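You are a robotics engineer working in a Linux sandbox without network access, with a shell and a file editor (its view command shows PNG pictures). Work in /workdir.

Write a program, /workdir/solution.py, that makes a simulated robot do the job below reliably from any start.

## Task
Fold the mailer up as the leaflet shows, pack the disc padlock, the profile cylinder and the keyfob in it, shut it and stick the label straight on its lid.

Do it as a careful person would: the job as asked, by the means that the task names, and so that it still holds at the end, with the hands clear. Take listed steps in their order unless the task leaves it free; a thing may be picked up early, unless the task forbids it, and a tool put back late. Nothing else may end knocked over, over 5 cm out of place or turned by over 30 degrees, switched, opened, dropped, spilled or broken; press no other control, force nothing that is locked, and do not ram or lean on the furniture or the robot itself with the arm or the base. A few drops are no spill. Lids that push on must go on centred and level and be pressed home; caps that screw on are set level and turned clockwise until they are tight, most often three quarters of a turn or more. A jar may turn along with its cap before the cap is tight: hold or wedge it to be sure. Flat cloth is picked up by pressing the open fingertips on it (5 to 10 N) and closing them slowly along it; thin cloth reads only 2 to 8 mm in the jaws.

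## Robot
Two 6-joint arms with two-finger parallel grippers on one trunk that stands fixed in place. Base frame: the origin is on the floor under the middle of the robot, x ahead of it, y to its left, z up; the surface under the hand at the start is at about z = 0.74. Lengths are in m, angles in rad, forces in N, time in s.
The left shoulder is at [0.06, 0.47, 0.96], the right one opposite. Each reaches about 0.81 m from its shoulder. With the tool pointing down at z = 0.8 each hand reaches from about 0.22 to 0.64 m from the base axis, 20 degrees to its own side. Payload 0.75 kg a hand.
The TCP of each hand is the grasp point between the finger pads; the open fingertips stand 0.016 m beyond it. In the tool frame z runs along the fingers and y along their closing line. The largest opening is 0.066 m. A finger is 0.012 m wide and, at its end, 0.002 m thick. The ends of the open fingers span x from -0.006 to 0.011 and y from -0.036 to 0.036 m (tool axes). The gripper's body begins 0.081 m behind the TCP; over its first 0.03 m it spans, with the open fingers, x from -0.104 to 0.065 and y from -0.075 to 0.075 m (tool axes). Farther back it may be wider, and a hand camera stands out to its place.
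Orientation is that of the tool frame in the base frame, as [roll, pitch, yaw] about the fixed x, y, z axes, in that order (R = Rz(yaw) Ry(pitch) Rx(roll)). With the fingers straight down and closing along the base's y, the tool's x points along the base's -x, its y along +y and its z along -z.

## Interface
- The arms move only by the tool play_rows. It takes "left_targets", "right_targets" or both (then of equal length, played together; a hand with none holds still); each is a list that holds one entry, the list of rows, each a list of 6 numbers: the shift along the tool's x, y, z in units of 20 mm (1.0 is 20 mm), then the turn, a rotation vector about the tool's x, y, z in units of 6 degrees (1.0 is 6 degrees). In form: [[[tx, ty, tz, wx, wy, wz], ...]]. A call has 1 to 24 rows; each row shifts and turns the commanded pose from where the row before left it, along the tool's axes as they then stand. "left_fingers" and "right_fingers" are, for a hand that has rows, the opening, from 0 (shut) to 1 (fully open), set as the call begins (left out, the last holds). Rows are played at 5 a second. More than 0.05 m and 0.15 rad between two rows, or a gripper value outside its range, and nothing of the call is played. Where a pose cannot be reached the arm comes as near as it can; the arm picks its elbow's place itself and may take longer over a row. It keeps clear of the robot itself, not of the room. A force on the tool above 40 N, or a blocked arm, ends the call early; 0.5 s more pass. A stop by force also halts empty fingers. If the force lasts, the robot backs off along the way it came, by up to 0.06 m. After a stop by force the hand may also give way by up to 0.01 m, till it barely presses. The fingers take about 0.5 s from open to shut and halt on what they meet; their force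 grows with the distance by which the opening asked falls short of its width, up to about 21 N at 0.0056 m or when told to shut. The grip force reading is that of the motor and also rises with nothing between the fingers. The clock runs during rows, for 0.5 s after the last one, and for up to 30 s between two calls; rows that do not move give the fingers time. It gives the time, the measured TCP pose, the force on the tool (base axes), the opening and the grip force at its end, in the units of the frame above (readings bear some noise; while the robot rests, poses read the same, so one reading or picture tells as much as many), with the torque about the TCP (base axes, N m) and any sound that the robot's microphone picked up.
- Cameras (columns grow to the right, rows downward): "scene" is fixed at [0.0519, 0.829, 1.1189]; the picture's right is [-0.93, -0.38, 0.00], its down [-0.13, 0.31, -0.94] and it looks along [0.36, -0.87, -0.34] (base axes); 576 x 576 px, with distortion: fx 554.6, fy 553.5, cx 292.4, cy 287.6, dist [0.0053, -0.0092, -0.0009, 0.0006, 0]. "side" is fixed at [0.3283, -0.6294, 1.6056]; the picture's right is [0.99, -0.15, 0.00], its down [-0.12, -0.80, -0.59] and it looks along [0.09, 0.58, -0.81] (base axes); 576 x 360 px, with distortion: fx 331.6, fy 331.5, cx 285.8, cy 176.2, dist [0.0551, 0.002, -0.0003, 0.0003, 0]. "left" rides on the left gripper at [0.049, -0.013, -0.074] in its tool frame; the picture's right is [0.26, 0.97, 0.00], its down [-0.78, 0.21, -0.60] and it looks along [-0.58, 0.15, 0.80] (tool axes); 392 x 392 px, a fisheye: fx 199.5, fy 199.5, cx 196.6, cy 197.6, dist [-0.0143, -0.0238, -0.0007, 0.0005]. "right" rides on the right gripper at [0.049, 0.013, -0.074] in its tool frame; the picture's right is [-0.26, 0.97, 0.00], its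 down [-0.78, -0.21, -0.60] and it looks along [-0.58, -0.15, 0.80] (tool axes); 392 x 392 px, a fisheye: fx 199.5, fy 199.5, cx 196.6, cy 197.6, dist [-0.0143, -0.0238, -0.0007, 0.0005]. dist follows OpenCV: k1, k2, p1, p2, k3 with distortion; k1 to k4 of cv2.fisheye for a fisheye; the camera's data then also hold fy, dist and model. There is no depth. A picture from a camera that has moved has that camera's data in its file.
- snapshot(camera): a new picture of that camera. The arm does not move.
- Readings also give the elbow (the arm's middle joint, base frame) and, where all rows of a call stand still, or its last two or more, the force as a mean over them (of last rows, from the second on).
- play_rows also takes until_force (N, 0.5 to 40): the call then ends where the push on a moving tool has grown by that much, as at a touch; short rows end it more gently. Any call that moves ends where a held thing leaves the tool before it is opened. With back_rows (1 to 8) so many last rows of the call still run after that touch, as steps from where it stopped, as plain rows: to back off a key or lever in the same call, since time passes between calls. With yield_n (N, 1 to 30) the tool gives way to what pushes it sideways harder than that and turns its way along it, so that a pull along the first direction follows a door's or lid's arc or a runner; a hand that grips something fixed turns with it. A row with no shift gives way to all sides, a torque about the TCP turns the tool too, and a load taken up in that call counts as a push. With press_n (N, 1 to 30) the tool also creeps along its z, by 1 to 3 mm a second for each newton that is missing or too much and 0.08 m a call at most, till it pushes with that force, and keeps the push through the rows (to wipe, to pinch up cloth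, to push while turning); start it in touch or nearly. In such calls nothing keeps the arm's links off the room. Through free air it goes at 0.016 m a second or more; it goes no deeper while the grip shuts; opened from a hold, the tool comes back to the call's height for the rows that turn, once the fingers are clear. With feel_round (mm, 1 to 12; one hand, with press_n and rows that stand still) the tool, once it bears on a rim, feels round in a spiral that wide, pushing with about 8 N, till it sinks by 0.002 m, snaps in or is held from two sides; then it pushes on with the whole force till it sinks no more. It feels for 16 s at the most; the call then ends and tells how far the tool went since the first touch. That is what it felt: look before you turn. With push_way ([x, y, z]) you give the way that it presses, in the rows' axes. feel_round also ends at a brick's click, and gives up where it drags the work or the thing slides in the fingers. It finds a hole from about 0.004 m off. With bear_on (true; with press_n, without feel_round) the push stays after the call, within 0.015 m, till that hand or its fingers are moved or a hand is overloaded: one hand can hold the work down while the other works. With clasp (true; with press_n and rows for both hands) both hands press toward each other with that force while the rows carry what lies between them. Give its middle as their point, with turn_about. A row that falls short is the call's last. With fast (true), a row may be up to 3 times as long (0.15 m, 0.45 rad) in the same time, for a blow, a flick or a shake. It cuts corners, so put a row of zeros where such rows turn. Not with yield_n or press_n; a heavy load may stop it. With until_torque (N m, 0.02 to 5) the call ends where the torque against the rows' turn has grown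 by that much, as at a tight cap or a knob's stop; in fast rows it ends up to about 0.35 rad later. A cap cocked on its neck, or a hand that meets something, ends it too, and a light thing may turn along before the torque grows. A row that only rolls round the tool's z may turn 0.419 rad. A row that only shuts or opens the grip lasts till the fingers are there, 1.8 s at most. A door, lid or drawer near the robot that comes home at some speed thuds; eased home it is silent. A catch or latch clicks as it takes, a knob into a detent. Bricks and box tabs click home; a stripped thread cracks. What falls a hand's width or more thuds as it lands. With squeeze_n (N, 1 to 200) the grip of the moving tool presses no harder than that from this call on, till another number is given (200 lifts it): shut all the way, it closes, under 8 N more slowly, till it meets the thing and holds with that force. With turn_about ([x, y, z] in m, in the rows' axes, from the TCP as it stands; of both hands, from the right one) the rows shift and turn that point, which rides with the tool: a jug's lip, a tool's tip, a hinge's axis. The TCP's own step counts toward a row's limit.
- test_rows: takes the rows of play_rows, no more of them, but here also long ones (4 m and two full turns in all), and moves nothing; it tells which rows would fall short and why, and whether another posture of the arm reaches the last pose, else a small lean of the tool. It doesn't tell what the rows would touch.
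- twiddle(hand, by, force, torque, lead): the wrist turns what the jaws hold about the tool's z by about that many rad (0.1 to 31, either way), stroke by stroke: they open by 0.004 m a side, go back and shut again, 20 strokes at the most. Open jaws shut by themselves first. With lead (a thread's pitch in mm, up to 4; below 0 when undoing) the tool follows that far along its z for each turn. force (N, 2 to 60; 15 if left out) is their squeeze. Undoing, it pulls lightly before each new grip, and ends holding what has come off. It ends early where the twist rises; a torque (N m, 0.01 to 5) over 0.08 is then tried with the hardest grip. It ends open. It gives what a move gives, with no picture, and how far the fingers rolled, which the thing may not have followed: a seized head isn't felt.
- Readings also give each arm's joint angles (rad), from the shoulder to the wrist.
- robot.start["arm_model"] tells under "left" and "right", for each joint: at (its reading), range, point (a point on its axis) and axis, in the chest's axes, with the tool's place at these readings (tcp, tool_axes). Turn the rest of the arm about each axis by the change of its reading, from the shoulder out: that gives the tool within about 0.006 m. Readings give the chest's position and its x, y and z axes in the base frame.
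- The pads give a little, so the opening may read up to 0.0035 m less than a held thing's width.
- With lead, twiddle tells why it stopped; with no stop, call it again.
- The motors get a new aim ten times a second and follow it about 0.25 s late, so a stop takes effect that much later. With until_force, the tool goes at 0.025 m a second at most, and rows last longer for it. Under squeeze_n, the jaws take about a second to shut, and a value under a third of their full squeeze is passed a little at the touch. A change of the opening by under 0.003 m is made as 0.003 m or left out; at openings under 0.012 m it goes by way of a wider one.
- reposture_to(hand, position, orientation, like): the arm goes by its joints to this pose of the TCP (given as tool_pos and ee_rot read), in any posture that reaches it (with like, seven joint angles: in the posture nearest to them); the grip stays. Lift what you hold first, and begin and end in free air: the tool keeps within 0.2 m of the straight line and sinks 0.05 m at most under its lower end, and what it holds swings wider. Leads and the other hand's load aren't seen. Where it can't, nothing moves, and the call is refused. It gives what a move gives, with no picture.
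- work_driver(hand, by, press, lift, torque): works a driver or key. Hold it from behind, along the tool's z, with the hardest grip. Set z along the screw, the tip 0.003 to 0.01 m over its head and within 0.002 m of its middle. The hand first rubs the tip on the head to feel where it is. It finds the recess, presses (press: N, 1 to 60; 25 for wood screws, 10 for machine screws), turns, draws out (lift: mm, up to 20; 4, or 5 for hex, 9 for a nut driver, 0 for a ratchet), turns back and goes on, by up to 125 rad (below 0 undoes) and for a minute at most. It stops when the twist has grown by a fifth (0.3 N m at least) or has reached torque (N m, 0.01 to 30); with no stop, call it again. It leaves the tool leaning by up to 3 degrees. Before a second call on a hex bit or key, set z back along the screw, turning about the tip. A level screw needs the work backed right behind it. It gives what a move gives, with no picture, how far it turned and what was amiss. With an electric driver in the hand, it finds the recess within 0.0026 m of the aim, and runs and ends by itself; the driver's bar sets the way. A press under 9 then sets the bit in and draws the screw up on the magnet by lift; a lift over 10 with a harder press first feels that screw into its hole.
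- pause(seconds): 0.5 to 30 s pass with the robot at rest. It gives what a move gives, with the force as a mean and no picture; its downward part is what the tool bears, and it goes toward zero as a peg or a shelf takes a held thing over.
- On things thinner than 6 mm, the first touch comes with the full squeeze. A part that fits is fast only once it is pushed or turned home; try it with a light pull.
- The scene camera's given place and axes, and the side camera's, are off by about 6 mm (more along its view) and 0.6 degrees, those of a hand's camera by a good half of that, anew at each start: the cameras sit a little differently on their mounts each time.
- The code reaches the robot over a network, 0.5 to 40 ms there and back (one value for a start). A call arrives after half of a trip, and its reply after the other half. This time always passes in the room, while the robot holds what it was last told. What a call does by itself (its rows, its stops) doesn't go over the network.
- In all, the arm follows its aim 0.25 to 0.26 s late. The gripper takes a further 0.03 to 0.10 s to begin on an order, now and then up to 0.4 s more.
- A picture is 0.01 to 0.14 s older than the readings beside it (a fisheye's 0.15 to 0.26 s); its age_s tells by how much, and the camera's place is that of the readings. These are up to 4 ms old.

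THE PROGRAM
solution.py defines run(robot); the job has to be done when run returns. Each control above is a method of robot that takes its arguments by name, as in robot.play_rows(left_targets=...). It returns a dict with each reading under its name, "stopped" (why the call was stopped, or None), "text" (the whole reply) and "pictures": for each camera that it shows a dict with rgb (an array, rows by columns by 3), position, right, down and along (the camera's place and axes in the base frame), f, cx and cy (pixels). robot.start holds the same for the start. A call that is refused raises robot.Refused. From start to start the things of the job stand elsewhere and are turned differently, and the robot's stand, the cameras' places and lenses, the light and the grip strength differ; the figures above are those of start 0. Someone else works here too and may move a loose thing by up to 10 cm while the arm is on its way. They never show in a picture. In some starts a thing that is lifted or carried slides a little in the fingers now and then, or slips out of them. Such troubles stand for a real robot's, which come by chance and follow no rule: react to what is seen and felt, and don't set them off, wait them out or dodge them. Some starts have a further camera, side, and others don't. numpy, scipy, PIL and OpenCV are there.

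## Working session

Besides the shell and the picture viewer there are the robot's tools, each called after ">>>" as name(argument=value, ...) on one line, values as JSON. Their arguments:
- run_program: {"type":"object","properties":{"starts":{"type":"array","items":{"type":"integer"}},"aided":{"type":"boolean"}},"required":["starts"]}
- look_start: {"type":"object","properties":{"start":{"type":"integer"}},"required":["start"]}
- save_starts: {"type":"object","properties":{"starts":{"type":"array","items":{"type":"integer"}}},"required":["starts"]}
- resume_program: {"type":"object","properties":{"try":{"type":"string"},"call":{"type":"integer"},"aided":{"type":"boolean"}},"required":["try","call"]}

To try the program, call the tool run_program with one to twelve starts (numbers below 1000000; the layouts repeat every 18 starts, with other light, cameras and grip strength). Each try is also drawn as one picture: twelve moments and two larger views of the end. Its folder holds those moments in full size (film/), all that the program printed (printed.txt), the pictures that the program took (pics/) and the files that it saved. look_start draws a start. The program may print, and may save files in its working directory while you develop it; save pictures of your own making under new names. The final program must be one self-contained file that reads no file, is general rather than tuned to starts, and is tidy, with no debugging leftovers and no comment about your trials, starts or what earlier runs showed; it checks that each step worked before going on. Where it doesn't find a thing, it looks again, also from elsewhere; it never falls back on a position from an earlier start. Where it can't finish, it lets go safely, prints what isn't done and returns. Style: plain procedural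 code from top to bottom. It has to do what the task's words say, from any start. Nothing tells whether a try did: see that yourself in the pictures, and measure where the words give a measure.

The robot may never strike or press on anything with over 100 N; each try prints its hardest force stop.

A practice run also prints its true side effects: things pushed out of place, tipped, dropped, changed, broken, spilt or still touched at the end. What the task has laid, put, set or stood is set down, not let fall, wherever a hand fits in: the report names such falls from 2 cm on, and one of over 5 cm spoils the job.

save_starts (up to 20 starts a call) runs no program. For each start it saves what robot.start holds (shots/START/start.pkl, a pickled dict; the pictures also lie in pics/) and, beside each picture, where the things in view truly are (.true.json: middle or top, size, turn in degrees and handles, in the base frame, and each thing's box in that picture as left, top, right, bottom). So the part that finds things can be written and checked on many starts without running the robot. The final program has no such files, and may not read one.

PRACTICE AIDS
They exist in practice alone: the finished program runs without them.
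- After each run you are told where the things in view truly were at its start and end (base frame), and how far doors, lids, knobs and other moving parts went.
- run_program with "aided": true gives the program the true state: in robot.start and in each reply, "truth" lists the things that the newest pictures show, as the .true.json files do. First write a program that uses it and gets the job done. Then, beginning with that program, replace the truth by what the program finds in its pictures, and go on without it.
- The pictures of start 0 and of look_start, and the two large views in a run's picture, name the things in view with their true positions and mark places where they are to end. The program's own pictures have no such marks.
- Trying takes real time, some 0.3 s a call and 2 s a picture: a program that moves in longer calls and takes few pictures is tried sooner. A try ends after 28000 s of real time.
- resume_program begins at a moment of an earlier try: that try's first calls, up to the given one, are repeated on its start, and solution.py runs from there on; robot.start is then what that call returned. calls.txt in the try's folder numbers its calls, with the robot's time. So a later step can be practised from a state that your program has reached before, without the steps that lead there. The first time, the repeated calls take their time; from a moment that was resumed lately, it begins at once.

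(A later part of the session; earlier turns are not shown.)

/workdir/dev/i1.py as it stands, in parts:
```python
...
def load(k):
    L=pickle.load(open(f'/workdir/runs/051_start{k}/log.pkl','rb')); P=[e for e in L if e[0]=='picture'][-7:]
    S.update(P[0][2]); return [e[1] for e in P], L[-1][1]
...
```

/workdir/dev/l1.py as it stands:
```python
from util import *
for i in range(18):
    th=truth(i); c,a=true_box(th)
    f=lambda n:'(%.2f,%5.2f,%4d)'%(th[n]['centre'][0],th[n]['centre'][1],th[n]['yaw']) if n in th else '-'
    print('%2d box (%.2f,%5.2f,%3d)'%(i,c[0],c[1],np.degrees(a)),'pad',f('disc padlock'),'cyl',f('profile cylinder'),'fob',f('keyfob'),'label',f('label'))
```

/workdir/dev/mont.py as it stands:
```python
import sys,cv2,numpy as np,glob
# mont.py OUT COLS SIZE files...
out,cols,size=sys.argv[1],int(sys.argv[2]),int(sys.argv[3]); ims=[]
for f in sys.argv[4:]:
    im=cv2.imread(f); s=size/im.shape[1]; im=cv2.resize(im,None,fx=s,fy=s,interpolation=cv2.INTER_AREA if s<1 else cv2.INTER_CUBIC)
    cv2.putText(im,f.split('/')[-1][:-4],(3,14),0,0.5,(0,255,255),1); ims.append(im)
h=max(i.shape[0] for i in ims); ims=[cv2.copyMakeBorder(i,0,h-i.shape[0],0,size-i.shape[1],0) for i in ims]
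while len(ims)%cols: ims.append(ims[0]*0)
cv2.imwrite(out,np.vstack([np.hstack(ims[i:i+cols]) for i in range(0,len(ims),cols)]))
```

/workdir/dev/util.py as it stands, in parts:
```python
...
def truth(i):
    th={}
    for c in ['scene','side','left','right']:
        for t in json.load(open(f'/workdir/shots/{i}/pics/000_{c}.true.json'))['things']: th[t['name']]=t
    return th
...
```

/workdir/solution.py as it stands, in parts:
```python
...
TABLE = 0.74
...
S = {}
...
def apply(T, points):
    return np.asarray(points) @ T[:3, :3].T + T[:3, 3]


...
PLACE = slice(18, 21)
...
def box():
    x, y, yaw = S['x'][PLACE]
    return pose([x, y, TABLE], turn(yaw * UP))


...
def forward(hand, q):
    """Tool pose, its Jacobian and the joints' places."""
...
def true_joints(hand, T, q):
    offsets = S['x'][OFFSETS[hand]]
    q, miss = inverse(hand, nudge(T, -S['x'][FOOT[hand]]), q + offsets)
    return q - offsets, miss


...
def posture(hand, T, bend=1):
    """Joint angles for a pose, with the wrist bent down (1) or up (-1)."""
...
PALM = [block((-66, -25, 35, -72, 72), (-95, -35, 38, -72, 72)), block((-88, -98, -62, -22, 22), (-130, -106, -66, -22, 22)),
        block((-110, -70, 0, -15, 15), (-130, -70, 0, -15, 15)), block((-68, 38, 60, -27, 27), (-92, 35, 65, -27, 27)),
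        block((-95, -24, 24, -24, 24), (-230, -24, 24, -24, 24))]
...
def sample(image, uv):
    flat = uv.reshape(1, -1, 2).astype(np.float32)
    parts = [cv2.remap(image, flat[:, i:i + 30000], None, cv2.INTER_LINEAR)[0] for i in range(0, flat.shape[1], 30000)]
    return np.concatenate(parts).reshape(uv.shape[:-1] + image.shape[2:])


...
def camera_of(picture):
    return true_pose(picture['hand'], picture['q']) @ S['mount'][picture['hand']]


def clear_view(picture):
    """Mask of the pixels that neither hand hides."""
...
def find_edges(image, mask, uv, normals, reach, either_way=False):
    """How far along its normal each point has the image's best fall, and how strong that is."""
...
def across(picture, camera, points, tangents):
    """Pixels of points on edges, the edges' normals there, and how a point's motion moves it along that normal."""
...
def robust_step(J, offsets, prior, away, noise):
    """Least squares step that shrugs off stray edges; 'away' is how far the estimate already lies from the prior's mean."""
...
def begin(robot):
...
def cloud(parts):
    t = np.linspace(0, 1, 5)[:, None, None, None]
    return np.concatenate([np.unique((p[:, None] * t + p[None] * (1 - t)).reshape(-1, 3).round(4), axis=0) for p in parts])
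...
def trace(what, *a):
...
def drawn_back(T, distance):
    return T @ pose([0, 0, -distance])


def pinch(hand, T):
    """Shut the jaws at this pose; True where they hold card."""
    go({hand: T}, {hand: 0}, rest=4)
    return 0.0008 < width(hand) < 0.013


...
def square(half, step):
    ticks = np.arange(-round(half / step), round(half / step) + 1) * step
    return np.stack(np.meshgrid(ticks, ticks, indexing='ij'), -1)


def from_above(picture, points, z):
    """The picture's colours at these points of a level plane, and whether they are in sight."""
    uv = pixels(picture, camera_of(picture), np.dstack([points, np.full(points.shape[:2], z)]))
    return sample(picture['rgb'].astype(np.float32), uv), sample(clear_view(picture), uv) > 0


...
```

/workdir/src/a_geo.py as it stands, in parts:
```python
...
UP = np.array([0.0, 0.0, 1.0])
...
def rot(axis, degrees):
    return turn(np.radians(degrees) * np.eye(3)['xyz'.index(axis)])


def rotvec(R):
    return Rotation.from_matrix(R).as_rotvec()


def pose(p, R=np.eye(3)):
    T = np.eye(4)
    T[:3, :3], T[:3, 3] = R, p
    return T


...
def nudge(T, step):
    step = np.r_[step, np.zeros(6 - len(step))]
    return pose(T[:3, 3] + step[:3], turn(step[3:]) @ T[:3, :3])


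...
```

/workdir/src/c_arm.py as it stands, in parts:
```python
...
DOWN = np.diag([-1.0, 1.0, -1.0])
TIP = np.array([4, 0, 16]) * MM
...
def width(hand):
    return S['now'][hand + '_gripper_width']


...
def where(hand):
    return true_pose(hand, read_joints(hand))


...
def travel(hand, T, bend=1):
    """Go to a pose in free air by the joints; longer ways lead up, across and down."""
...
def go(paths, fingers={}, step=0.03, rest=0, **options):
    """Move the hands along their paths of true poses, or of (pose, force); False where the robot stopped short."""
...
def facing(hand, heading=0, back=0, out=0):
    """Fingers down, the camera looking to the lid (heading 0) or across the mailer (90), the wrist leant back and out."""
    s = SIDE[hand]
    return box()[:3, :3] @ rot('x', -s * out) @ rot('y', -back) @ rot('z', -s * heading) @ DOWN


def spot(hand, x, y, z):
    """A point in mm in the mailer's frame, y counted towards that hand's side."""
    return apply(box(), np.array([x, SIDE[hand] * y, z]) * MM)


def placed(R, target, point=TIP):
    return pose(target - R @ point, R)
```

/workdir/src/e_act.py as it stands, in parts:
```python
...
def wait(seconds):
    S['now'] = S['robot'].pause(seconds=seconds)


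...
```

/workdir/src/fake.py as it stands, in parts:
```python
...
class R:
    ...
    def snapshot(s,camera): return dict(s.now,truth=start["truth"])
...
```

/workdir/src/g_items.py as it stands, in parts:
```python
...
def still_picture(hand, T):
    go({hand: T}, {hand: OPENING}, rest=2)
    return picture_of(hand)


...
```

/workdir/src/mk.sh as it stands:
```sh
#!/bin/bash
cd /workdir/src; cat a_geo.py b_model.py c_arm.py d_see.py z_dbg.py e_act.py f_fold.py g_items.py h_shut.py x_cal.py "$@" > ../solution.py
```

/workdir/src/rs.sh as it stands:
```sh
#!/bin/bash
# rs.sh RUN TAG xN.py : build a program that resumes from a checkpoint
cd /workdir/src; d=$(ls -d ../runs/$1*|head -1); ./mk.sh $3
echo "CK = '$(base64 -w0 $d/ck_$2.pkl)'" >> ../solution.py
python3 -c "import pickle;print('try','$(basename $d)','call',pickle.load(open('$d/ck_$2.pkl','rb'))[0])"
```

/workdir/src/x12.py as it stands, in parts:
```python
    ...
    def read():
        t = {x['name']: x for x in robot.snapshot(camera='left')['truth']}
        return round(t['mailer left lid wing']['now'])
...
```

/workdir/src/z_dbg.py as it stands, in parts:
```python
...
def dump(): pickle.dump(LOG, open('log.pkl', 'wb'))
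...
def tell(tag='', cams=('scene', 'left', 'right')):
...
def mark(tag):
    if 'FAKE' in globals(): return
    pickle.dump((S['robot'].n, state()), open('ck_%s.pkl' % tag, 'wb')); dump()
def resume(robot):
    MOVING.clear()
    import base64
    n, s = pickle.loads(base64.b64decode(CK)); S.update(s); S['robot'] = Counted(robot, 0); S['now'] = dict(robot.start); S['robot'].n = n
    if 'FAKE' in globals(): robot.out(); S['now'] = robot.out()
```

View /workdir/runs/054_start5/film.png

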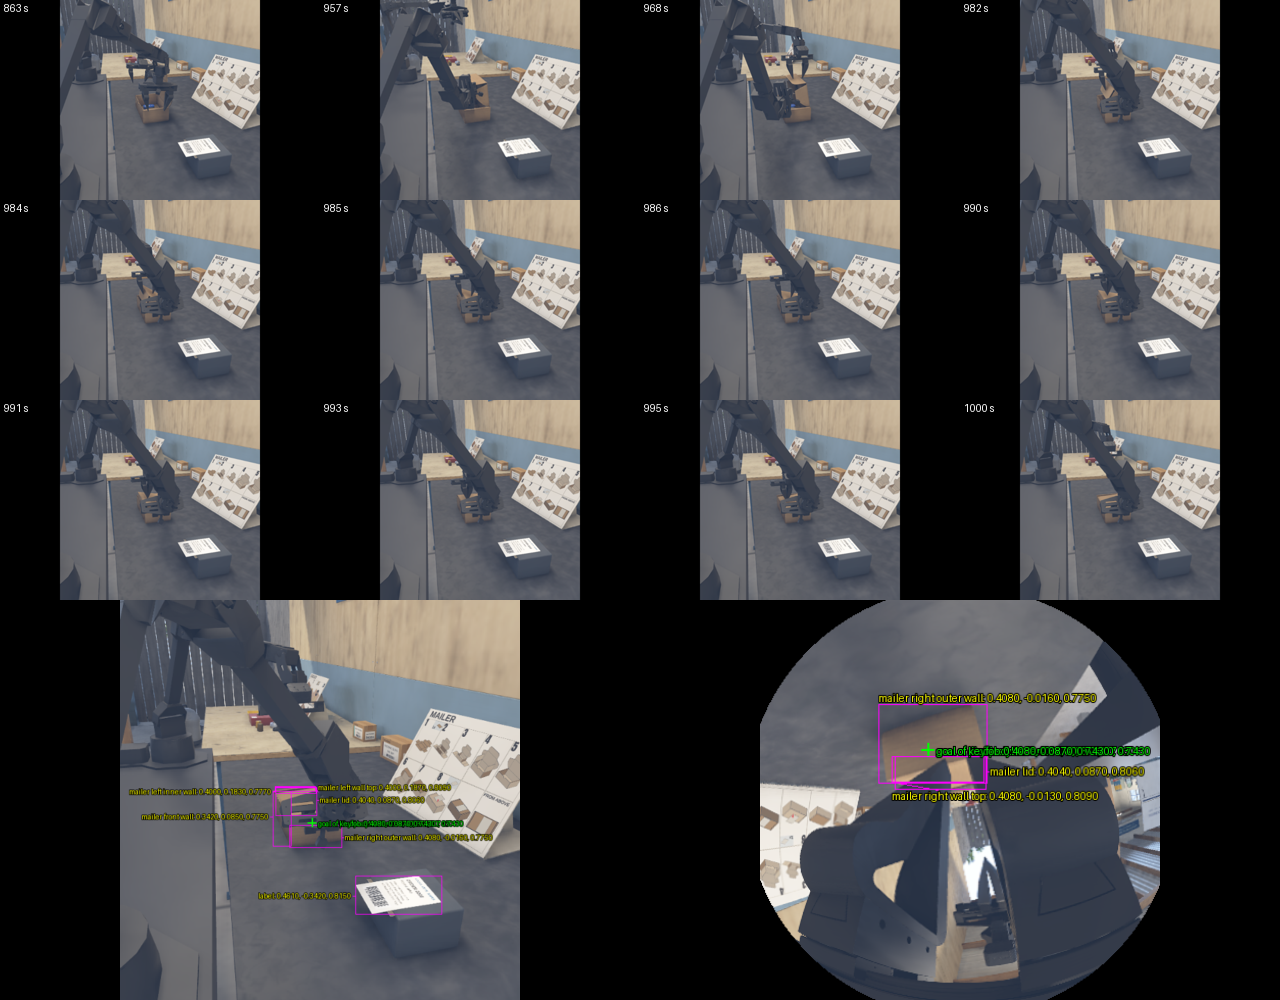

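```bash
cd /workdir && python3 - <<'E'
import json,glob
for k in (5,4):
  for f in glob.glob(f'shots/{k}/**/*.true.json',recursive=True):
    t=json.load(open(f))
    t=t if isinstance(t,list) else t.get('things',t)
    for x in t:
        if 'label' in x['name'] or 'feed' in x['name']: print(f,x)
E
python3 dev/l1.py; tail -1 runs/054_start5/calls.txt
```

```text
shots/5/pics/000_side.true.json {'name': 'label', 'centre': [0.461, -0.342, 0.815], 'size': [0.076, 0.114, 0.0], 'yaw': -91.0, 'tilt': 0, 'foot_top_z': [0.814, 0.816], 'box': [308, 136, 337, 148]}
shots/5/pics/000_scene.true.json {'name': 'label', 'centre': [0.461, -0.342, 0.815], 'size': [0.076, 0.114, 0.0], 'yaw': -91.0, 'tilt': 0, 'foot_top_z': [0.814, 0.816], 'box': [339, 397, 463, 452]}
shots/5/pics/000_right.true.json {'name': 'label', 'centre': [0.461, -0.342, 0.815], 'size': [0.076, 0.114, 0.0], 'yaw': -91.0, 'tilt': 0, 'foot_top_z': [0.814, 0.816], 'box': [67, 244, 94, 278]}
shots/5/pics/000_left.true.json {'name': 'label', 'centre': [0.461, -0.342, 0.815], 'size': [0.076, 0.114, 0.0], 'yaw': -91.0, 'tilt': 0, 'foot_top_z': [0.814, 0.816]}
shots/4/pics/000_side.true.json {'name': 'label', 'centre': [0.465, -0.291, 0.815], 'size': [0.076, 0.114, 0.0], 'yaw': -71.0, 'tilt': 0, 'foot_top_z': [0.814, 0.816], 'box': [287, 272, 354, 320]}
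shots/4/pics/000_scene.true.json {'name': 'label', 'centre': [0.465, -0.291, 0.815], 'size': [0.076, 0.114, 0.0], 'yaw': -71.0, 'tilt': 0, 'foot_top_z': [0.814, 0.816], 'box': [350, 216, 409, 230]}
shots/4/pics/000_right.true.json {'name': 'label', 'centre': [0.465, -0.291, 0.815], 'size': [0.076, 0.114, 0.0], 'yaw': -71.0, 'tilt': 0, 'foot_top_z': [0.814, 0.816], 'box': [45, 220, 97, 262]}
shots/4/pics/000_left.true.json {'name': 'label', 'centre': [0.465, -0.291, 0.815], 'size': [0.076, 0.114, 0.0], 'yaw': -71.0, 'tilt': 0, 'foot_top_z': [0.814, 0.816]}
 0 box (0.30,-0.06, -8) pad (0.34, 0.29, 136) cyl (0.46, 0.40,  71) fob (0.55, 0.23, -11) label (0.44,-0.39,-122)
 1 box (0.33, 0.01,-28) pad (0.65, 0.17,  54) cyl (0.37, 0.35, 133) fob (0.60, 0.35, -87) label (0.63,-0.39, -56)
 2 box (0.29,-0.01, 27) pad (0.58, 0.33,  41) cyl (0.44, 0.35, 134) fob (0.49, 0.26, -22) label (0.57,-0.32,-121)
 3 box (0.27, 0.14,-14) pad (0.44, 0.44,  42) cyl (0.48, 0.29, 109) fob (0.60, 0.20, 162) label (0.53,-0.28,-101)
 4 box (0.27, 0.14,-10) pad (0.40, 0.33,  36) cyl (0.43, 0.48, 145) fob (0.56, 0.42, 130) label (0.47,-0.29, -71)
 5 box (0.33, 0.08, 12) pad (0.54, 0.30,  28) cyl (0.52, 0.43,-169) fob (0.65, 0.29,  92) label (0.46,-0.34, -91)
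 6 box (0.27,-0.01,-16) pad (0.37, 0.32,  -1) cyl (0.60, 0.25, -83) fob (0.49, 0.14,-140) label (0.53,-0.34,-102)
 7 box (0.29,-0.01, 36) pad (0.28, 0.34, 102) cyl (0.42, 0.29,  34) fob (0.59, 0.24,  98) label (0.43,-0.37, -93)
 8 box (0.30,-0.04, -3) pad (0.33, 0.38,  69) cyl (0.63, 0.30, -52) fob (0.56, 0.17,   8) label (0.46,-0.37, -82)
 9 box (0.30, 0.05, 10) pad (0.36, 0.40,  43) cyl (0.46, 0.34,   2) fob (0.56, 0.30,-168) label (0.47,-0.32, -57)
10 box (0.30, 0.06,-34) pad (0.46, 0.39,-151) cyl (0.63, 0.40, 115) fob (0.50, 0.30,-157) label (0.47,-0.33, -83)
11 box (0.34, 0.02, 27) pad (0.41, 0.39,  44) cyl (0.48, 0.30,  14) fob (0.68, 0.32, -61) label (0.58,-0.31, -95)
12 box (0.34, 0.00, 25) pad (0.69, 0.41,  -6) cyl (0.54, 0.30, 146) fob (0.68, 0.22,  13) label (0.50,-0.33, -95)
13 box (0.28, 0.02,  3) pad (0.25, 0.35, 103) cyl (0.49, 0.28,  80) fob (0.61, 0.18,  89) label (0.45,-0.35,-114)
14 box (0.30, 0.08,  7) pad (0.53, 0.31,-169) cyl (0.41, 0.32, -10) fob (0.63, 0.39,  85) label (0.61,-0.26,-101)
15 box (0.32, 0.01, 31) pad (0.51, 0.30,  32) cyl (0.26, 0.37,-112) fob (0.63, 0.25,  68) label (0.42,-0.28,-121)
16 box (0.28, 0.03,  1) pad (0.32, 0.39, -54) cyl (0.50, 0.36,  54) fob (0.48, 0.26, -86) label (0.48,-0.38,-125)
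17 box (0.28, 0.10,-32) pad (0.46, 0.31,-139) cyl (0.62, 0.41, 127) fob (0.62, 0.21, 121) label (0.52,-0.27, -94)
747 1000.2 s snapshot
```

```bash
cd /workdir/src && cat > x16.py <<'E'
def run(robot):
    resume(robot)
    T = placed(facing('left', 90, 0, 8), spot('left', -30, 0, 72))
    go({'left': (T, -UP * 14)})
    go({'left': nudge(T, UP * 0.12)}); wait(1); tell('free'); mark('shut')
    travel('left', placed(facing('left', 90, 0, 0), spot('left', 0, 250, 150)))
    for p, R in (([0.62, -0.06, 0.85], rot('y', -15) @ DOWN), ([0.6, -0.02, 0.87], rot('y', -25) @ DOWN), ([0.44, -0.34, 0.90], DOWN), ([0.40, -0.34, 0.85], rot('y', -30) @ DOWN), ([0.42, -0.44, 0.80], rot('z', 90) @ rot('y', -35) @ DOWN)):
        T = pose(p, R)
        travel('right', T); still_picture('right', T)
    dump()
E
./rs.sh 054_start5 entered x16.py; python3 fake.py 5 | grep -v '^--'; python3 - <<'E'
import json,glob
t=json.load(open('/workdir/shots/5/pics/000_scene.json')); print(t)
E
```

```text
try 054_start5 call 724
   4.4 UNREACHABLE right [ 192. -167.  106.] 0.0365 [ 0.69  1.24  0.13 -0.2   1.56  0.65]
   9.2 REPOSE feeder right 11 [   2. -520.   89.]
   10.3 CLOSE feeder right -34 [  -2. -521.   45.]
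calls 36 time 10.3
{'position': [0.2044, -0.8208, 1.1878], 'right': [0.9685, -0.2489, 0.0], 'down': [-0.0941, -0.3662, -0.9257], 'along': [0.2304, 0.8966, -0.3781], 'f': 560.6, 'cx': 292.4, 'cy': 287.6, 'fy': 559.5, 'dist': [0.0053, -0.0092, -0.0009, 0.0006, 0], 'model': 'radial', 'age_s': 0.019}
```

```bash
cd /workdir && python3 - <<'E'
import cv2,json,numpy as np
im=cv2.imread('shots/5/pics/000_scene.png'); c=json.load(open('shots/5/pics/000_scene.json'))
cv2.imwrite('v/a.jpg',cv2.resize(im[130:400,340:576],None,fx=3,fy=3,interpolation=cv2.INTER_CUBIC))
for u,v in ((380,272),(535,365)):
    d=np.array(c['along'])+np.array(c['right'])*(u-c['cx'])/c['f']+np.array(c['down'])*(v-c['cy'])/c['f']
    p=np.array(c['position']); print(p+d*(0.74-p[2])/d[2])
E
```

```text
[0.69289168 0.28223682 0.74      ]
[ 0.76781617 -0.16727511  0.74      ]
```

View /workdir/v/a.jpg

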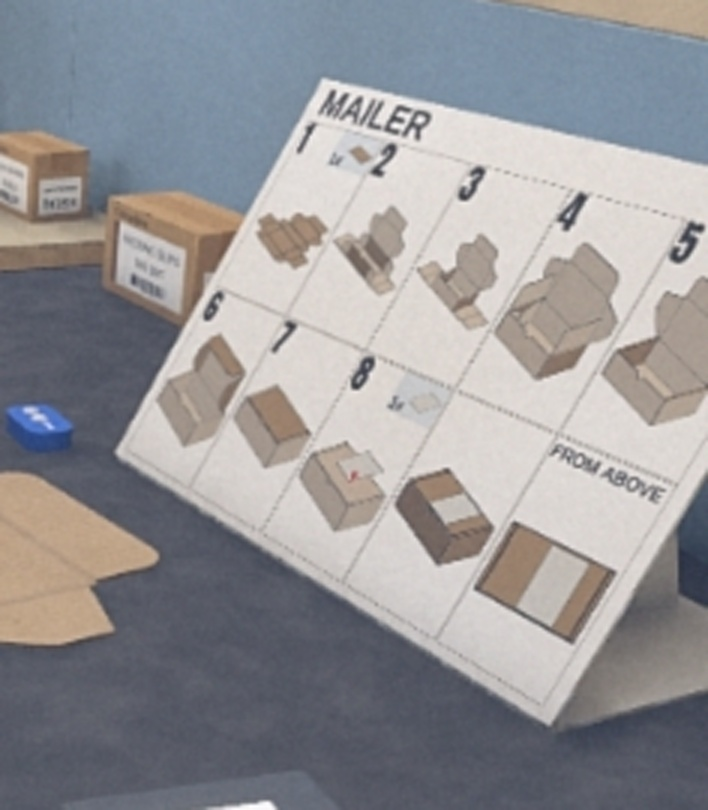

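```bash
cd /workdir && python3 - <<'E'
import cv2,json,numpy as np
im=cv2.imread('shots/5/pics/000_scene.png')
src=np.float32([(513,520),(616,570),(573,641),(474,585)])/3+[340-1/3,130-1/3]
dst=np.float32([(100,100),(100+209*2,100),(100+209*2,100+126*2),(100,100+126*2)])
o=cv2.warpPerspective(im,cv2.getPerspectiveTransform(np.float32(src),dst),(620,450),flags=cv2.INTER_CUBIC)
cv2.imwrite('v/b.png',o)
E
python3 dev/mont.py v/a.jpg 6 250 $(for k in 0 1 2 3 4 6 7 8 9 10 11 12 13 14 15 16 17; do echo shots/$k/pics/000_scene.png; done) v/b.png
```

```text
(no output)
```

View /workdir/v/a.jpg

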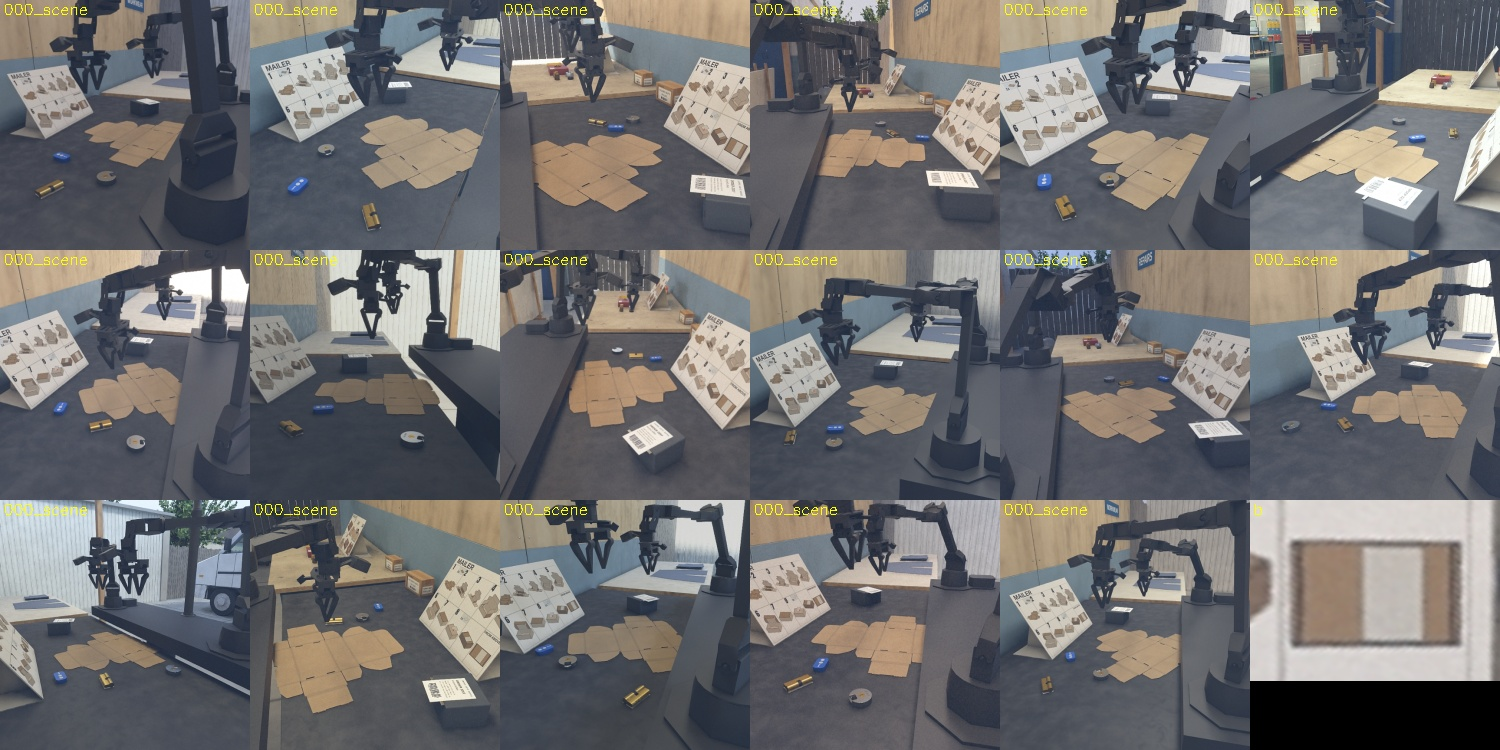

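```bash
cd /workdir/src && sed -i "s/(\[0.62, -0.06, 0.85\], rot('y', -15) @ DOWN), (\[0.6, -0.02, 0.87\], rot('y', -25) @ DOWN), /([0.36, -0.3, 1.0], DOWN), ([0.35, -0.34, 0.80], rot('y', -40) @ DOWN), /" x16.py && ./rs.sh 054_start5 entered x16.py; python3 fake.py 5 | grep -v '^--'
```

```text
try 054_start5 call 724
   5.5 REPOSE feeder right 13 [ -51. -430.   93.]
   9.9 CLOSE feeder right -34 [  -2. -521.   45.]
calls 44 time 9.9
```

>>> resume_program(try="054_start5", call=724, aided=true)

```text
start 5: the program ran to its end; ended at 1041 s after 50 calls; force stops 0; side effects: none; picture: runs/055_start5/film.png
truly, at the start (base frame, m): mailer middle [0.329, 0.079, 0.741], turned -78.0 degrees; disc padlock middle [0.541, 0.305, 0.749], turned 28.0 degrees; mailer inside top [0.333, 0.08, 0.743], turned -78.0 degrees; profile cylinder middle [0.515, 0.435, 0.748], turned -169.0 degrees; keyfob middle [0.647, 0.292, 0.748], turned 92.0 degrees; label middle [0.461, -0.342, 0.815], turned -91.0 degrees; mailer right front ear middle [0.264, -0.065, 0.741], turned to -0.0 degrees (shut 90.0, open 0.0); mailer right outer wall middle [0.358, -0.055, 0.741], turned to 0.0 degrees (shut 90.0, open 0.0); mailer right wall top middle [0.366, -0.091, 0.741], turned to 0.0 degrees (shut 90.0, open 0.0); mailer front wall middle [0.236, 0.059, 0.741], turned to 0.0 degrees (shut 90.0, open 0.0); mailer right inner wall middle [0.373, -0.126, 0.741], turned to 0.0 degrees (shut 90.0, open 0.0); mailer right back ear middle [0.447, -0.026, 0.741], turned to 0.0 degrees (shut 90.0, open 0.0); mailer left back ear middle [0.394, 0.224, 0.741], turned to 0.0 degrees (shut 90.0, open 0.0); mailer left lid wing middle [0.489, 0.233, 0.741], turned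 to 0.0 degrees (shut 90.0, open 0.0); mailer left wall top middle [0.292, 0.249, 0.741], turned to 0.0 degrees (shut 90.0, open 0.0); mailer left inner wall middle [0.285, 0.285, 0.741], turned to 0.0 degrees (shut 90.0, open 0.0)
truly, at the end (base frame, m): mailer middle [0.404, 0.087, 0.741], turned -88.0 degrees; disc padlock middle [0.404, 0.086, 0.752], turned 92.0 degrees; mailer inside top [0.408, 0.087, 0.743], turned -88.0 degrees; profile cylinder middle [0.407, 0.03, 0.751], turned -177.0 degrees; label middle [0.461, -0.342, 0.815], turned -91.0 degrees; label feeder middle [0.487, -0.342, 0.777], turned -91.0 degrees; mailer left wall top middle [0.4, 0.187, 0.809], turned to 79.7 degrees (shut 90.0, open 0.0); mailer left outer wall middle [0.4, 0.19, 0.775], turned to 89.7 degrees (shut 90.0, open 0.0); mailer left inner wall middle [0.4, 0.183, 0.777], turned to 99.6 degrees (shut 90.0, open 0.0); mailer left lid wing middle [0.401, 0.173, 0.782], turned to 102.6 degrees (shut 90.0, open 0.0); mailer lid middle [0.405, 0.087, 0.806], turned to 91.5 degrees (shut 90.0, open 0.0); mailer back wall middle [0.465, 0.089, 0.775], turned to 90.7 degrees (shut 90.0, open 0.0); mailer tuck flap middle [0.345, 0.084, 0.774], turned to 88.1 degrees (shut 90.0, open 0.0); mailer front wall middle [0.342, 0.084, 0.775], turned to 89.6 degrees (shut 90.0, open 0.0); mailer right lid wing middle [0.409, 0.0, 0.782], turned to 102.4 degrees (shut 90.0, open 0.0); mailer right wall top middle [0.408, -0.013, 0.809], turned to 80.7 degrees (shut 90.0, open 0.0)
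truly, parts that move: mailer right front ear turns from 90 (shut) to 0 (open) degrees: -0 at the start, -0 to -0 on the way, -0 at the end; mailer right outer wall turns from 90 (shut) to 0 (open) degrees: 0 at the start, 0 to 89.7 on the way, 89.7 at the end; mailer right wall top turns from 90 (shut) to 0 (open) degrees: 0 at the start, 0 to 80.7 on the way, 80.7 at the end; mailer front wall turns from 90 (shut) to 0 (open) degrees: 0 at the start, 0 to 90.1 on the way, 89.6 at the end; mailer right inner wall turns from 90 (shut) to 0 (open) degrees: 0 at the start, 0 to 98.6 on the way, 98.6 at the end; mailer right back ear turns from 90 (shut) to 0 (open) degrees: 0 at the start, 0 to 0 on the way, 0 at the end; mailer left back ear turns from 90 (shut) to 0 (open) degrees: 0 at the start, 0 to 0 on the way, 0 at the end; mailer left lid wing turns from 90 (shut) to 0 (open) degrees: 0 at the start, 0 to 102.7 on the way, 102.6 at the end
free t993 (0 0 0 tilt 0) back=91 front=90 lid=92 tuck=88 LWT=80 LIW=100 LW=103 ROW=90 RWT=81 RIW=99 RW=102
```

```bash
cd /workdir/runs/055_start5 && ls pics/*.png | tr '\n' ' '; python3 ../../dev/mont.py /workdir/v/a.jpg 3 520 $(ls pics/*right.png | tail -5) film/11*; cat pics/$(ls pics | grep right.true | tail -1) 2>/dev/null | head -c 1200
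```

```text
pics/789_scene.png pics/790_left.png pics/791_right.png pics/803_right.png pics/810_right.png pics/818_right.png pics/826_right.png pics/835_right.png 
```

View /workdir/v/a.jpg

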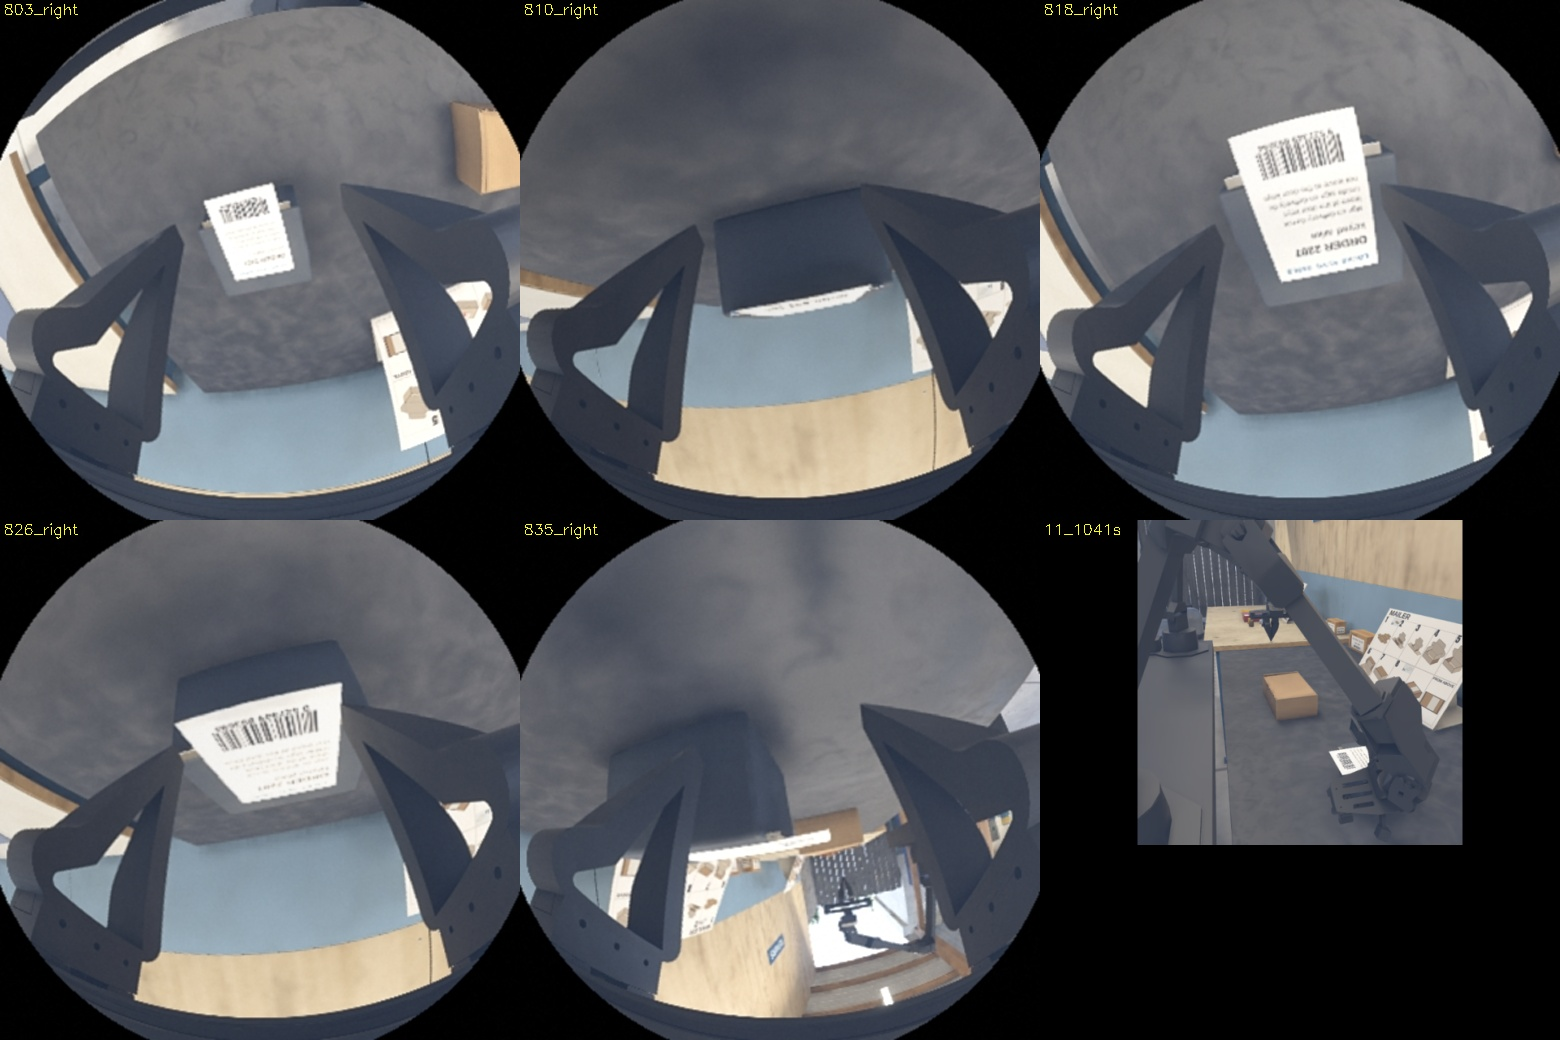

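```bash
cd /workdir/src && cat > i_label.py <<'E'


# ---------------------------------------------------------------- the label
# Its frame lies in its middle, x along it away from the end that overhangs the feeder.

LABEL = np.array([0.114, 0.076])
FEEDER_TOP = 0.815


def whiteness(image):
    return cv2.GaussianBlur(image.min(2).astype(np.float32), (0, 0), 0.6)


def search_label(picture, centre, half, z):
    """The level pose at that height in which a white patch of the label's size is seen, or None."""
    points = square(half, 0.002) + centre
    image, seen = from_above(picture, points, z)
    white = whiteness(image) * seen
    for level in (0.75, 0.6, 0.87):
        patches = cv2.morphologyEx(np.uint8(white > level * white.max()), cv2.MORPH_CLOSE, np.ones((3, 3), np.uint8))
        for outline in cv2.findContours(patches, cv2.RETR_EXTERNAL, cv2.CHAIN_APPROX_NONE)[0]:
            middle, sides, degrees = cv2.minAreaRect(np.float32(points[outline[:, 0, 1], outline[:, 0, 0]]))
            if abs(np.sort(sides)[::-1] / LABEL - 1).max() < 0.2:
                return pose([*middle, z], rot('z', (degrees + 90 * (sides[1] > sides[0]) + 90) % 180 - 90))


def fit_label(picture, T, spreads, reaches=(8, 5, 3, 2)):
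    """Correct the label's pose by its outline, within these spreads of shift and turn; also gives the share that fits."""
    corners = np.array([(1, 1, 0), (-1, 1, 0), (-1, -1, 0), (1, -1, 0)]) * np.r_[LABEL / 2, 0]
    rim = np.concatenate([np.linspace(a, b, 16)[1:-1] for a, b in zip(corners, np.roll(corners, -1, 0))])
    directions = np.repeat(np.roll(corners, -1, 0) - corners, 14, 0)
    image, mask, camera, shift = whiteness(picture['rgb']), clear_view(picture), camera_of(picture), np.zeros(6)
    for reach in reaches:
        now = nudge(T, shift)
        points = apply(now, rim)
        uv, normals, slopes = across(picture, camera, points, -directions @ now[:3, :3].T)
        offsets, strength = find_edges(image, mask, uv, normals, reach)
        J, good = np.c_[slopes, np.cross(points - now[:3, 3], slopes)], strength > 20
        step = robust_step(J[good], offsets[good], np.diag(spreads) ** 2, shift, max(0.3, reach / 6))[0]
        shift += step
    trace('fit', picture, uv, sample(mask, uv) > 0, good & (abs(offsets - J @ step) < 1.2), good & False, mask, shift)
    return nudge(T, shift), (good & (abs(offsets - J @ step) < 1.2)).mean()


def find_label():
    """The label's pose on its feeder, or None."""
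    for x, y in ((0.42, -0.32), (0.52, -0.25), (0.46, -0.44)):
        T = pose([x, y, 1.0], DOWN)
        travel('right', T)
        found = search_label(still_picture('right', T), np.array([0.52, -0.35]), 0.25, FEEDER_TOP)
        if found is not None:
            T = found @ pose([-0.045, 0, 0.06], DOWN)
            travel('right', T)
            found, share = fit_label(still_picture('right', T), found, [0.02, 0.02, 0.004, 0, 0, 0.1], (20, 12, 6, 3, 2))
            if share > 0.6:
                return found


def label_grip(azimuth, flip):
    """The hand's pose in the label's frame, its fingertips a little way in from the end and turned across it by the azimuth."""
    return placed(rot('z', azimuth) @ np.array([[0, 0, 1], [-flip, 0, 0], [0, -flip, 0]]), np.array([0.01 - LABEL[0] / 2, 0, 0]))


def pitched(T, degrees):
    """The label's pose with its free end turned down about the pinch."""
    return T @ placed(rot('y', degrees), *[np.array([0.01 - LABEL[0] / 2, 0, 0])] * 2)
E
sed -i 's/h_shut.py x_cal.py/h_shut.py i_label.py x_cal.py/' mk.sh
./mk.sh x16.py; cat > ../dev/lb1.py <<'E'
import sys,pickle,numpy as np
sys.path.insert(0,'/workdir/dev'); import util
G={}; exec(open('/workdir/solution.py').read(),G); globals().update(G)
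class R: start=pickle.load(open('/workdir/shots/5/start.pkl','rb'))
begin(R); print(S['arm']['right']['range'].T)
S['x'][PLACE]=[0.40,0.085,0]
def rate(T,bend):
    q=posture('right',T,bend); q,miss=true_joints('right',T,q); lim=S['arm']['right']['range']
    P=apply(T,cloud(PALM)); pts=forward('right',q)[2]
    slab=min(np.maximum(P[:,0]-0.18,P[:,2]-0.833).min(), max(pts[4][0]-0.18,pts[4][2]-0.833)-0.035)
    if miss>0.001: return '   --    '
    return '%3d%3d%3d'%(min(99,100*np.minimum(q-lim[:,0],lim[:,1]-q).min()),1000*(P[:,2].min()-TABLE),min(99,1000*slab))
flip=int(sys.argv[1]); p=float(sys.argv[2])
for k in list(range(18))+[-1]:
    if k>=0: t=util.truth(k)['label']; L=pose(t['centre'],rot('z',t['yaw']+90))
    else: L=box()@pose([0,-0.02,0.069])
    print('%2d'%k,np.round(L[:2,3],2),' | '.join(rate(drawn_back(pitched(L,p)@label_grip(a,flip),0.015),-1) for a in (-30,0,20,40,60,80)))
E
cd ..; python3 dev/lb1.py 1 15; python3 dev/lb1.py -1 15 | tail -19
```

```text
[[-3.0543 -1.8151  0.0349 -3.0543 -1.8326 -3.0543]
 [ 3.0543  1.2217  3.1067  3.0543  2.1991  3.0543]]
 0 [ 0.44 -0.39]  27 23 78 |  52 30  6 |  46 26  3 |  10 19 -6 |   1 11-20 |  22  1 18
 1 [ 0.63 -0.39]  54 23 99 |  53 30 99 |  41 26 99 |  22 19 99 |    --     |    --    
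 2 [ 0.57 -0.32]  17 23 99 |  45 30 99 |  54 26 88 |  55 19 85 |  48 11 99 |  40  1 99
 3 [ 0.53 -0.28]  36 23 98 |  56 30 49 |  59 26 47 |  51 19 66 |  47 11 99 |  38  1 99
 4 [ 0.46 -0.29]  52 23 -1 |  37 30  6 |  40 26 24 |  48 19 64 |  38 11 99 |  16  1 99
 5 [ 0.46 -0.34]  48 23 10 |  45 30  6 |  24 26  3 |  32 19 15 |  39 11 57 |  28  1 94
 6 [ 0.53 -0.34]  43 23 97 |  59 30 46 |  53 26 43 |  45 19 60 |  44 11 99 |  35  1 99
 7 [ 0.43 -0.37]  47 23 -1 |  36 30  6 |   5 26  3 |  24 19 -6 |  37 11 23 |  28  1 58
 8 [ 0.46 -0.37]  49 23 -1 |  25 30  6 |  27 26  3 |  43 19 34 |  38 11 66 |  19  1 99
 9 [ 0.47 -0.32]  38 23 -1 |  40 30 23 |  52 26 63 |  45 19 96 |  24 11 99 |    --    
10 [ 0.47 -0.33]  51 23  7 |  41 30  6 |  32 26 11 |  43 19 49 |  40 11 82 |  23  1 99
11 [ 0.58 -0.31]  39 23 99 |  56 30 98 |  58 26 99 |  54 19 99 |  44 11 99 |  28  1 99
12 [ 0.5  -0.33]  48 23 49 |  56 30 16 |  42 26 21 |  39 19 44 |  42 11 91 |  31  1 99
13 [ 0.45 -0.35]  30 23 59 |  54 30  6 |  45 26  3 |  15 19 -6 |  14 11 -1 |  26  1 44
14 [ 0.62 -0.26]  20 23 99 |  46 30 99 |  52 26 99 |  50 19 99 |  42 11 99 |  28  1 99
15 [ 0.42 -0.28]   8 23 56 |  44 30  6 |  53 26  3 |  39 19 -6 |   5 11-22 |   4  1  3
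16 [ 0.48 -0.38]  21 23 99 |  53 30 38 |  54 26 10 |  31 19  1 |  15 11 12 |  23  1 54
17 [ 0.52 -0.27]  41 23 64 |  58 30 31 |  57 26 33 |  48 19 63 |  46 11 99 |  36  1 99
-1 [0.4  0.06]    --     |  10 24  0 |  30 20 -2 |  38 13-12 |  38  5  0 |  30 -4 35
 0 [ 0.44 -0.39]  28 23 45 |  52 30  6 |  44 26  2 |   7 19 -7 |   3 11-16 |  23  1 24
 1 [ 0.63 -0.39]  55 23 99 |  52 30 99 |  40 26 99 |  20 19 99 |    --     |    --    
 2 [ 0.57 -0.32]  18 23 99 |  46 30 99 |  54 26 86 |  54 19 86 |  48 11 99 |  39  1 99
 3 [ 0.53 -0.28]  38 23 93 |  56 30 47 |  59 26 48 |  51 19 69 |  47 11 99 |  36  1 99
 4 [ 0.46 -0.29]  51 23  0 |  36 30  6 |  41 26 27 |  48 19 89 |  38 11 99 |  16  1 99
 5 [ 0.46 -0.34]  48 23  6 |  43 30  6 |  24 26  2 |  34 19 19 |  39 11 81 |  27  1 99
 6 [ 0.53 -0.34]  44 23 92 |  60 30 44 |  52 26 44 |  45 19 64 |  45 11 99 |  35  1 99
 7 [ 0.43 -0.37]  48 23  0 |  34 30  6 |   5 26  2 |  27 19 -7 |  38 11 42 |  27  1 99
 8 [ 0.46 -0.37]  49 23  0 |  23 30  6 |  29 26  2 |  44 19 39 |  38 11 99 |  18  1 99
 9 [ 0.47 -0.32]  37 23  0 |  41 30 26 |  53 26 76 |  45 19 99 |  23 11 99 |    --    
10 [ 0.47 -0.33]  51 23  4 |  40 30  6 |  33 26 14 |  44 19 54 |  40 11 99 |  23  1 99
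11 [ 0.58 -0.31]  41 23 99 |  57 30 97 |  58 26 99 |  53 19 99 |  42 11 99 |  26  1 99
12 [ 0.5  -0.33]  48 23 45 |  55 30 15 |  41 26 23 |  40 19 48 |  42 11 99 |  31  1 99
13 [ 0.45 -0.35]  30 23 44 |  54 30  6 |  44 26  2 |  13 19 -7 |  15 11  3 |  27  1 60
14 [ 0.62 -0.26]  23 23 99 |  47 30 99 |  52 26 99 |  50 19 99 |  41 11 99 |  26  1 99
15 [ 0.42 -0.28]   9 23 25 |  44 30  3 |  53 26  2 |  37 19 -7 |   3 11-24 |   6  1  8
16 [ 0.48 -0.38]  22 23 94 |  53 30 33 |  52 26  8 |  29 19  1 |  16 11 15 |  25  1 59
17 [ 0.52 -0.27]  43 23 60 |  59 30 30 |  56 26 36 |  49 19 68 |  47 11 99 |  35  1 99
-1 [0.4  0.06]    --     |  13 24  0 |  31 20 -3 |  39 13-13 |  37  5 24 |  28 -4 87
```

```bash
cd /workdir/src && cat > x16.py <<'E'
def lab(tag):
    t = {}
    for cam in ('scene', 'right'):
        t.update({x['name']: x for x in S['robot'].snapshot(camera=cam).get('truth', [])})
    x = t.get('label', {}); print(tag, x.get('centre'), x.get('yaw'), x.get('tilt'), x.get('foot_top_z'), t.get('label feeder', {}).get('centre'), 'tip', apply(where('right'), TIP).round(4), round(width('right'), 4))
    return x
def run(robot):
    resume(robot)
    travel('left', placed(facing('left', 90, 0, 0), spot('left', 0, 250, 150)))
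    L = find_label() if 'FAKE' not in globals() else pose([0.461, -0.342, 0.815])
    print(L[:3, 3], np.degrees(rotvec(L[:3, :3])))
    S['label'] = L; mark('found')
    T = pitched(L, 28) @ label_grip(0, 1)
    travel('right', nudge(drawn_back(T, 0.04), UP * 0.02), -1)
    go({'right': drawn_back(T, 0.03)}, {'right': 0.03})
    go({'right': T}, step=0.01); lab('astride')
    go({'right': T}, {'right': 0}, rest=4); lab('pinched'); mark('pinched')
    for d, z in ((0.005, 0.01), (0.02, 0.04), (0.03, 0.08), (0.03, 0.13)):
        go({'right': nudge(T, UP * z - L[:3, 0] * d)}, step=0.01); lab('up')
    mark('lifted')
    go({'right': nudge(pitched(L, 5) @ label_grip(0, 1), UP * 0.13 - L[:3, 0] * 0.03)}, rest=5); lab('level')
    dump()
E
./rs.sh 055_start5 shut x16.py; python3 fake.py 5 | grep -v '^--'
```

```text
try 055_start5 call 730
[ 0.461 -0.342  0.815] [0. 0. 0.]
   0 REPOSE feeder right 9 [ -40. -428.  114.]
   0.7 CLOSE feeder right -2 [ -31. -428.   89.]
astride [0.461, -0.342, 0.815] -91.0 0 [0.814, 0.816] None tip [ 0.414 -0.342  0.815] 0.03
pinched [0.461, -0.342, 0.815] -91.0 0 [0.814, 0.816] None tip [ 0.414 -0.342  0.815] 0.002
up [0.461, -0.342, 0.815] -91.0 0 [0.814, 0.816] None tip [ 0.409 -0.342  0.825] 0.002
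up [0.461, -0.342, 0.815] -91.0 0 [0.814, 0.816] None tip [ 0.394 -0.342  0.855] 0.002
up [0.461, -0.342, 0.815] -91.0 0 [0.814, 0.816] None tip [ 0.384 -0.342  0.895] 0.002
up [0.461, -0.342, 0.815] -91.0 0 [0.814, 0.816] None tip [ 0.384 -0.342  0.945] 0.002
level [0.461, -0.342, 0.815] -91.0 0 [0.814, 0.816] None tip [ 0.384 -0.342  0.945] 0.002
calls 20 time 11.2
```

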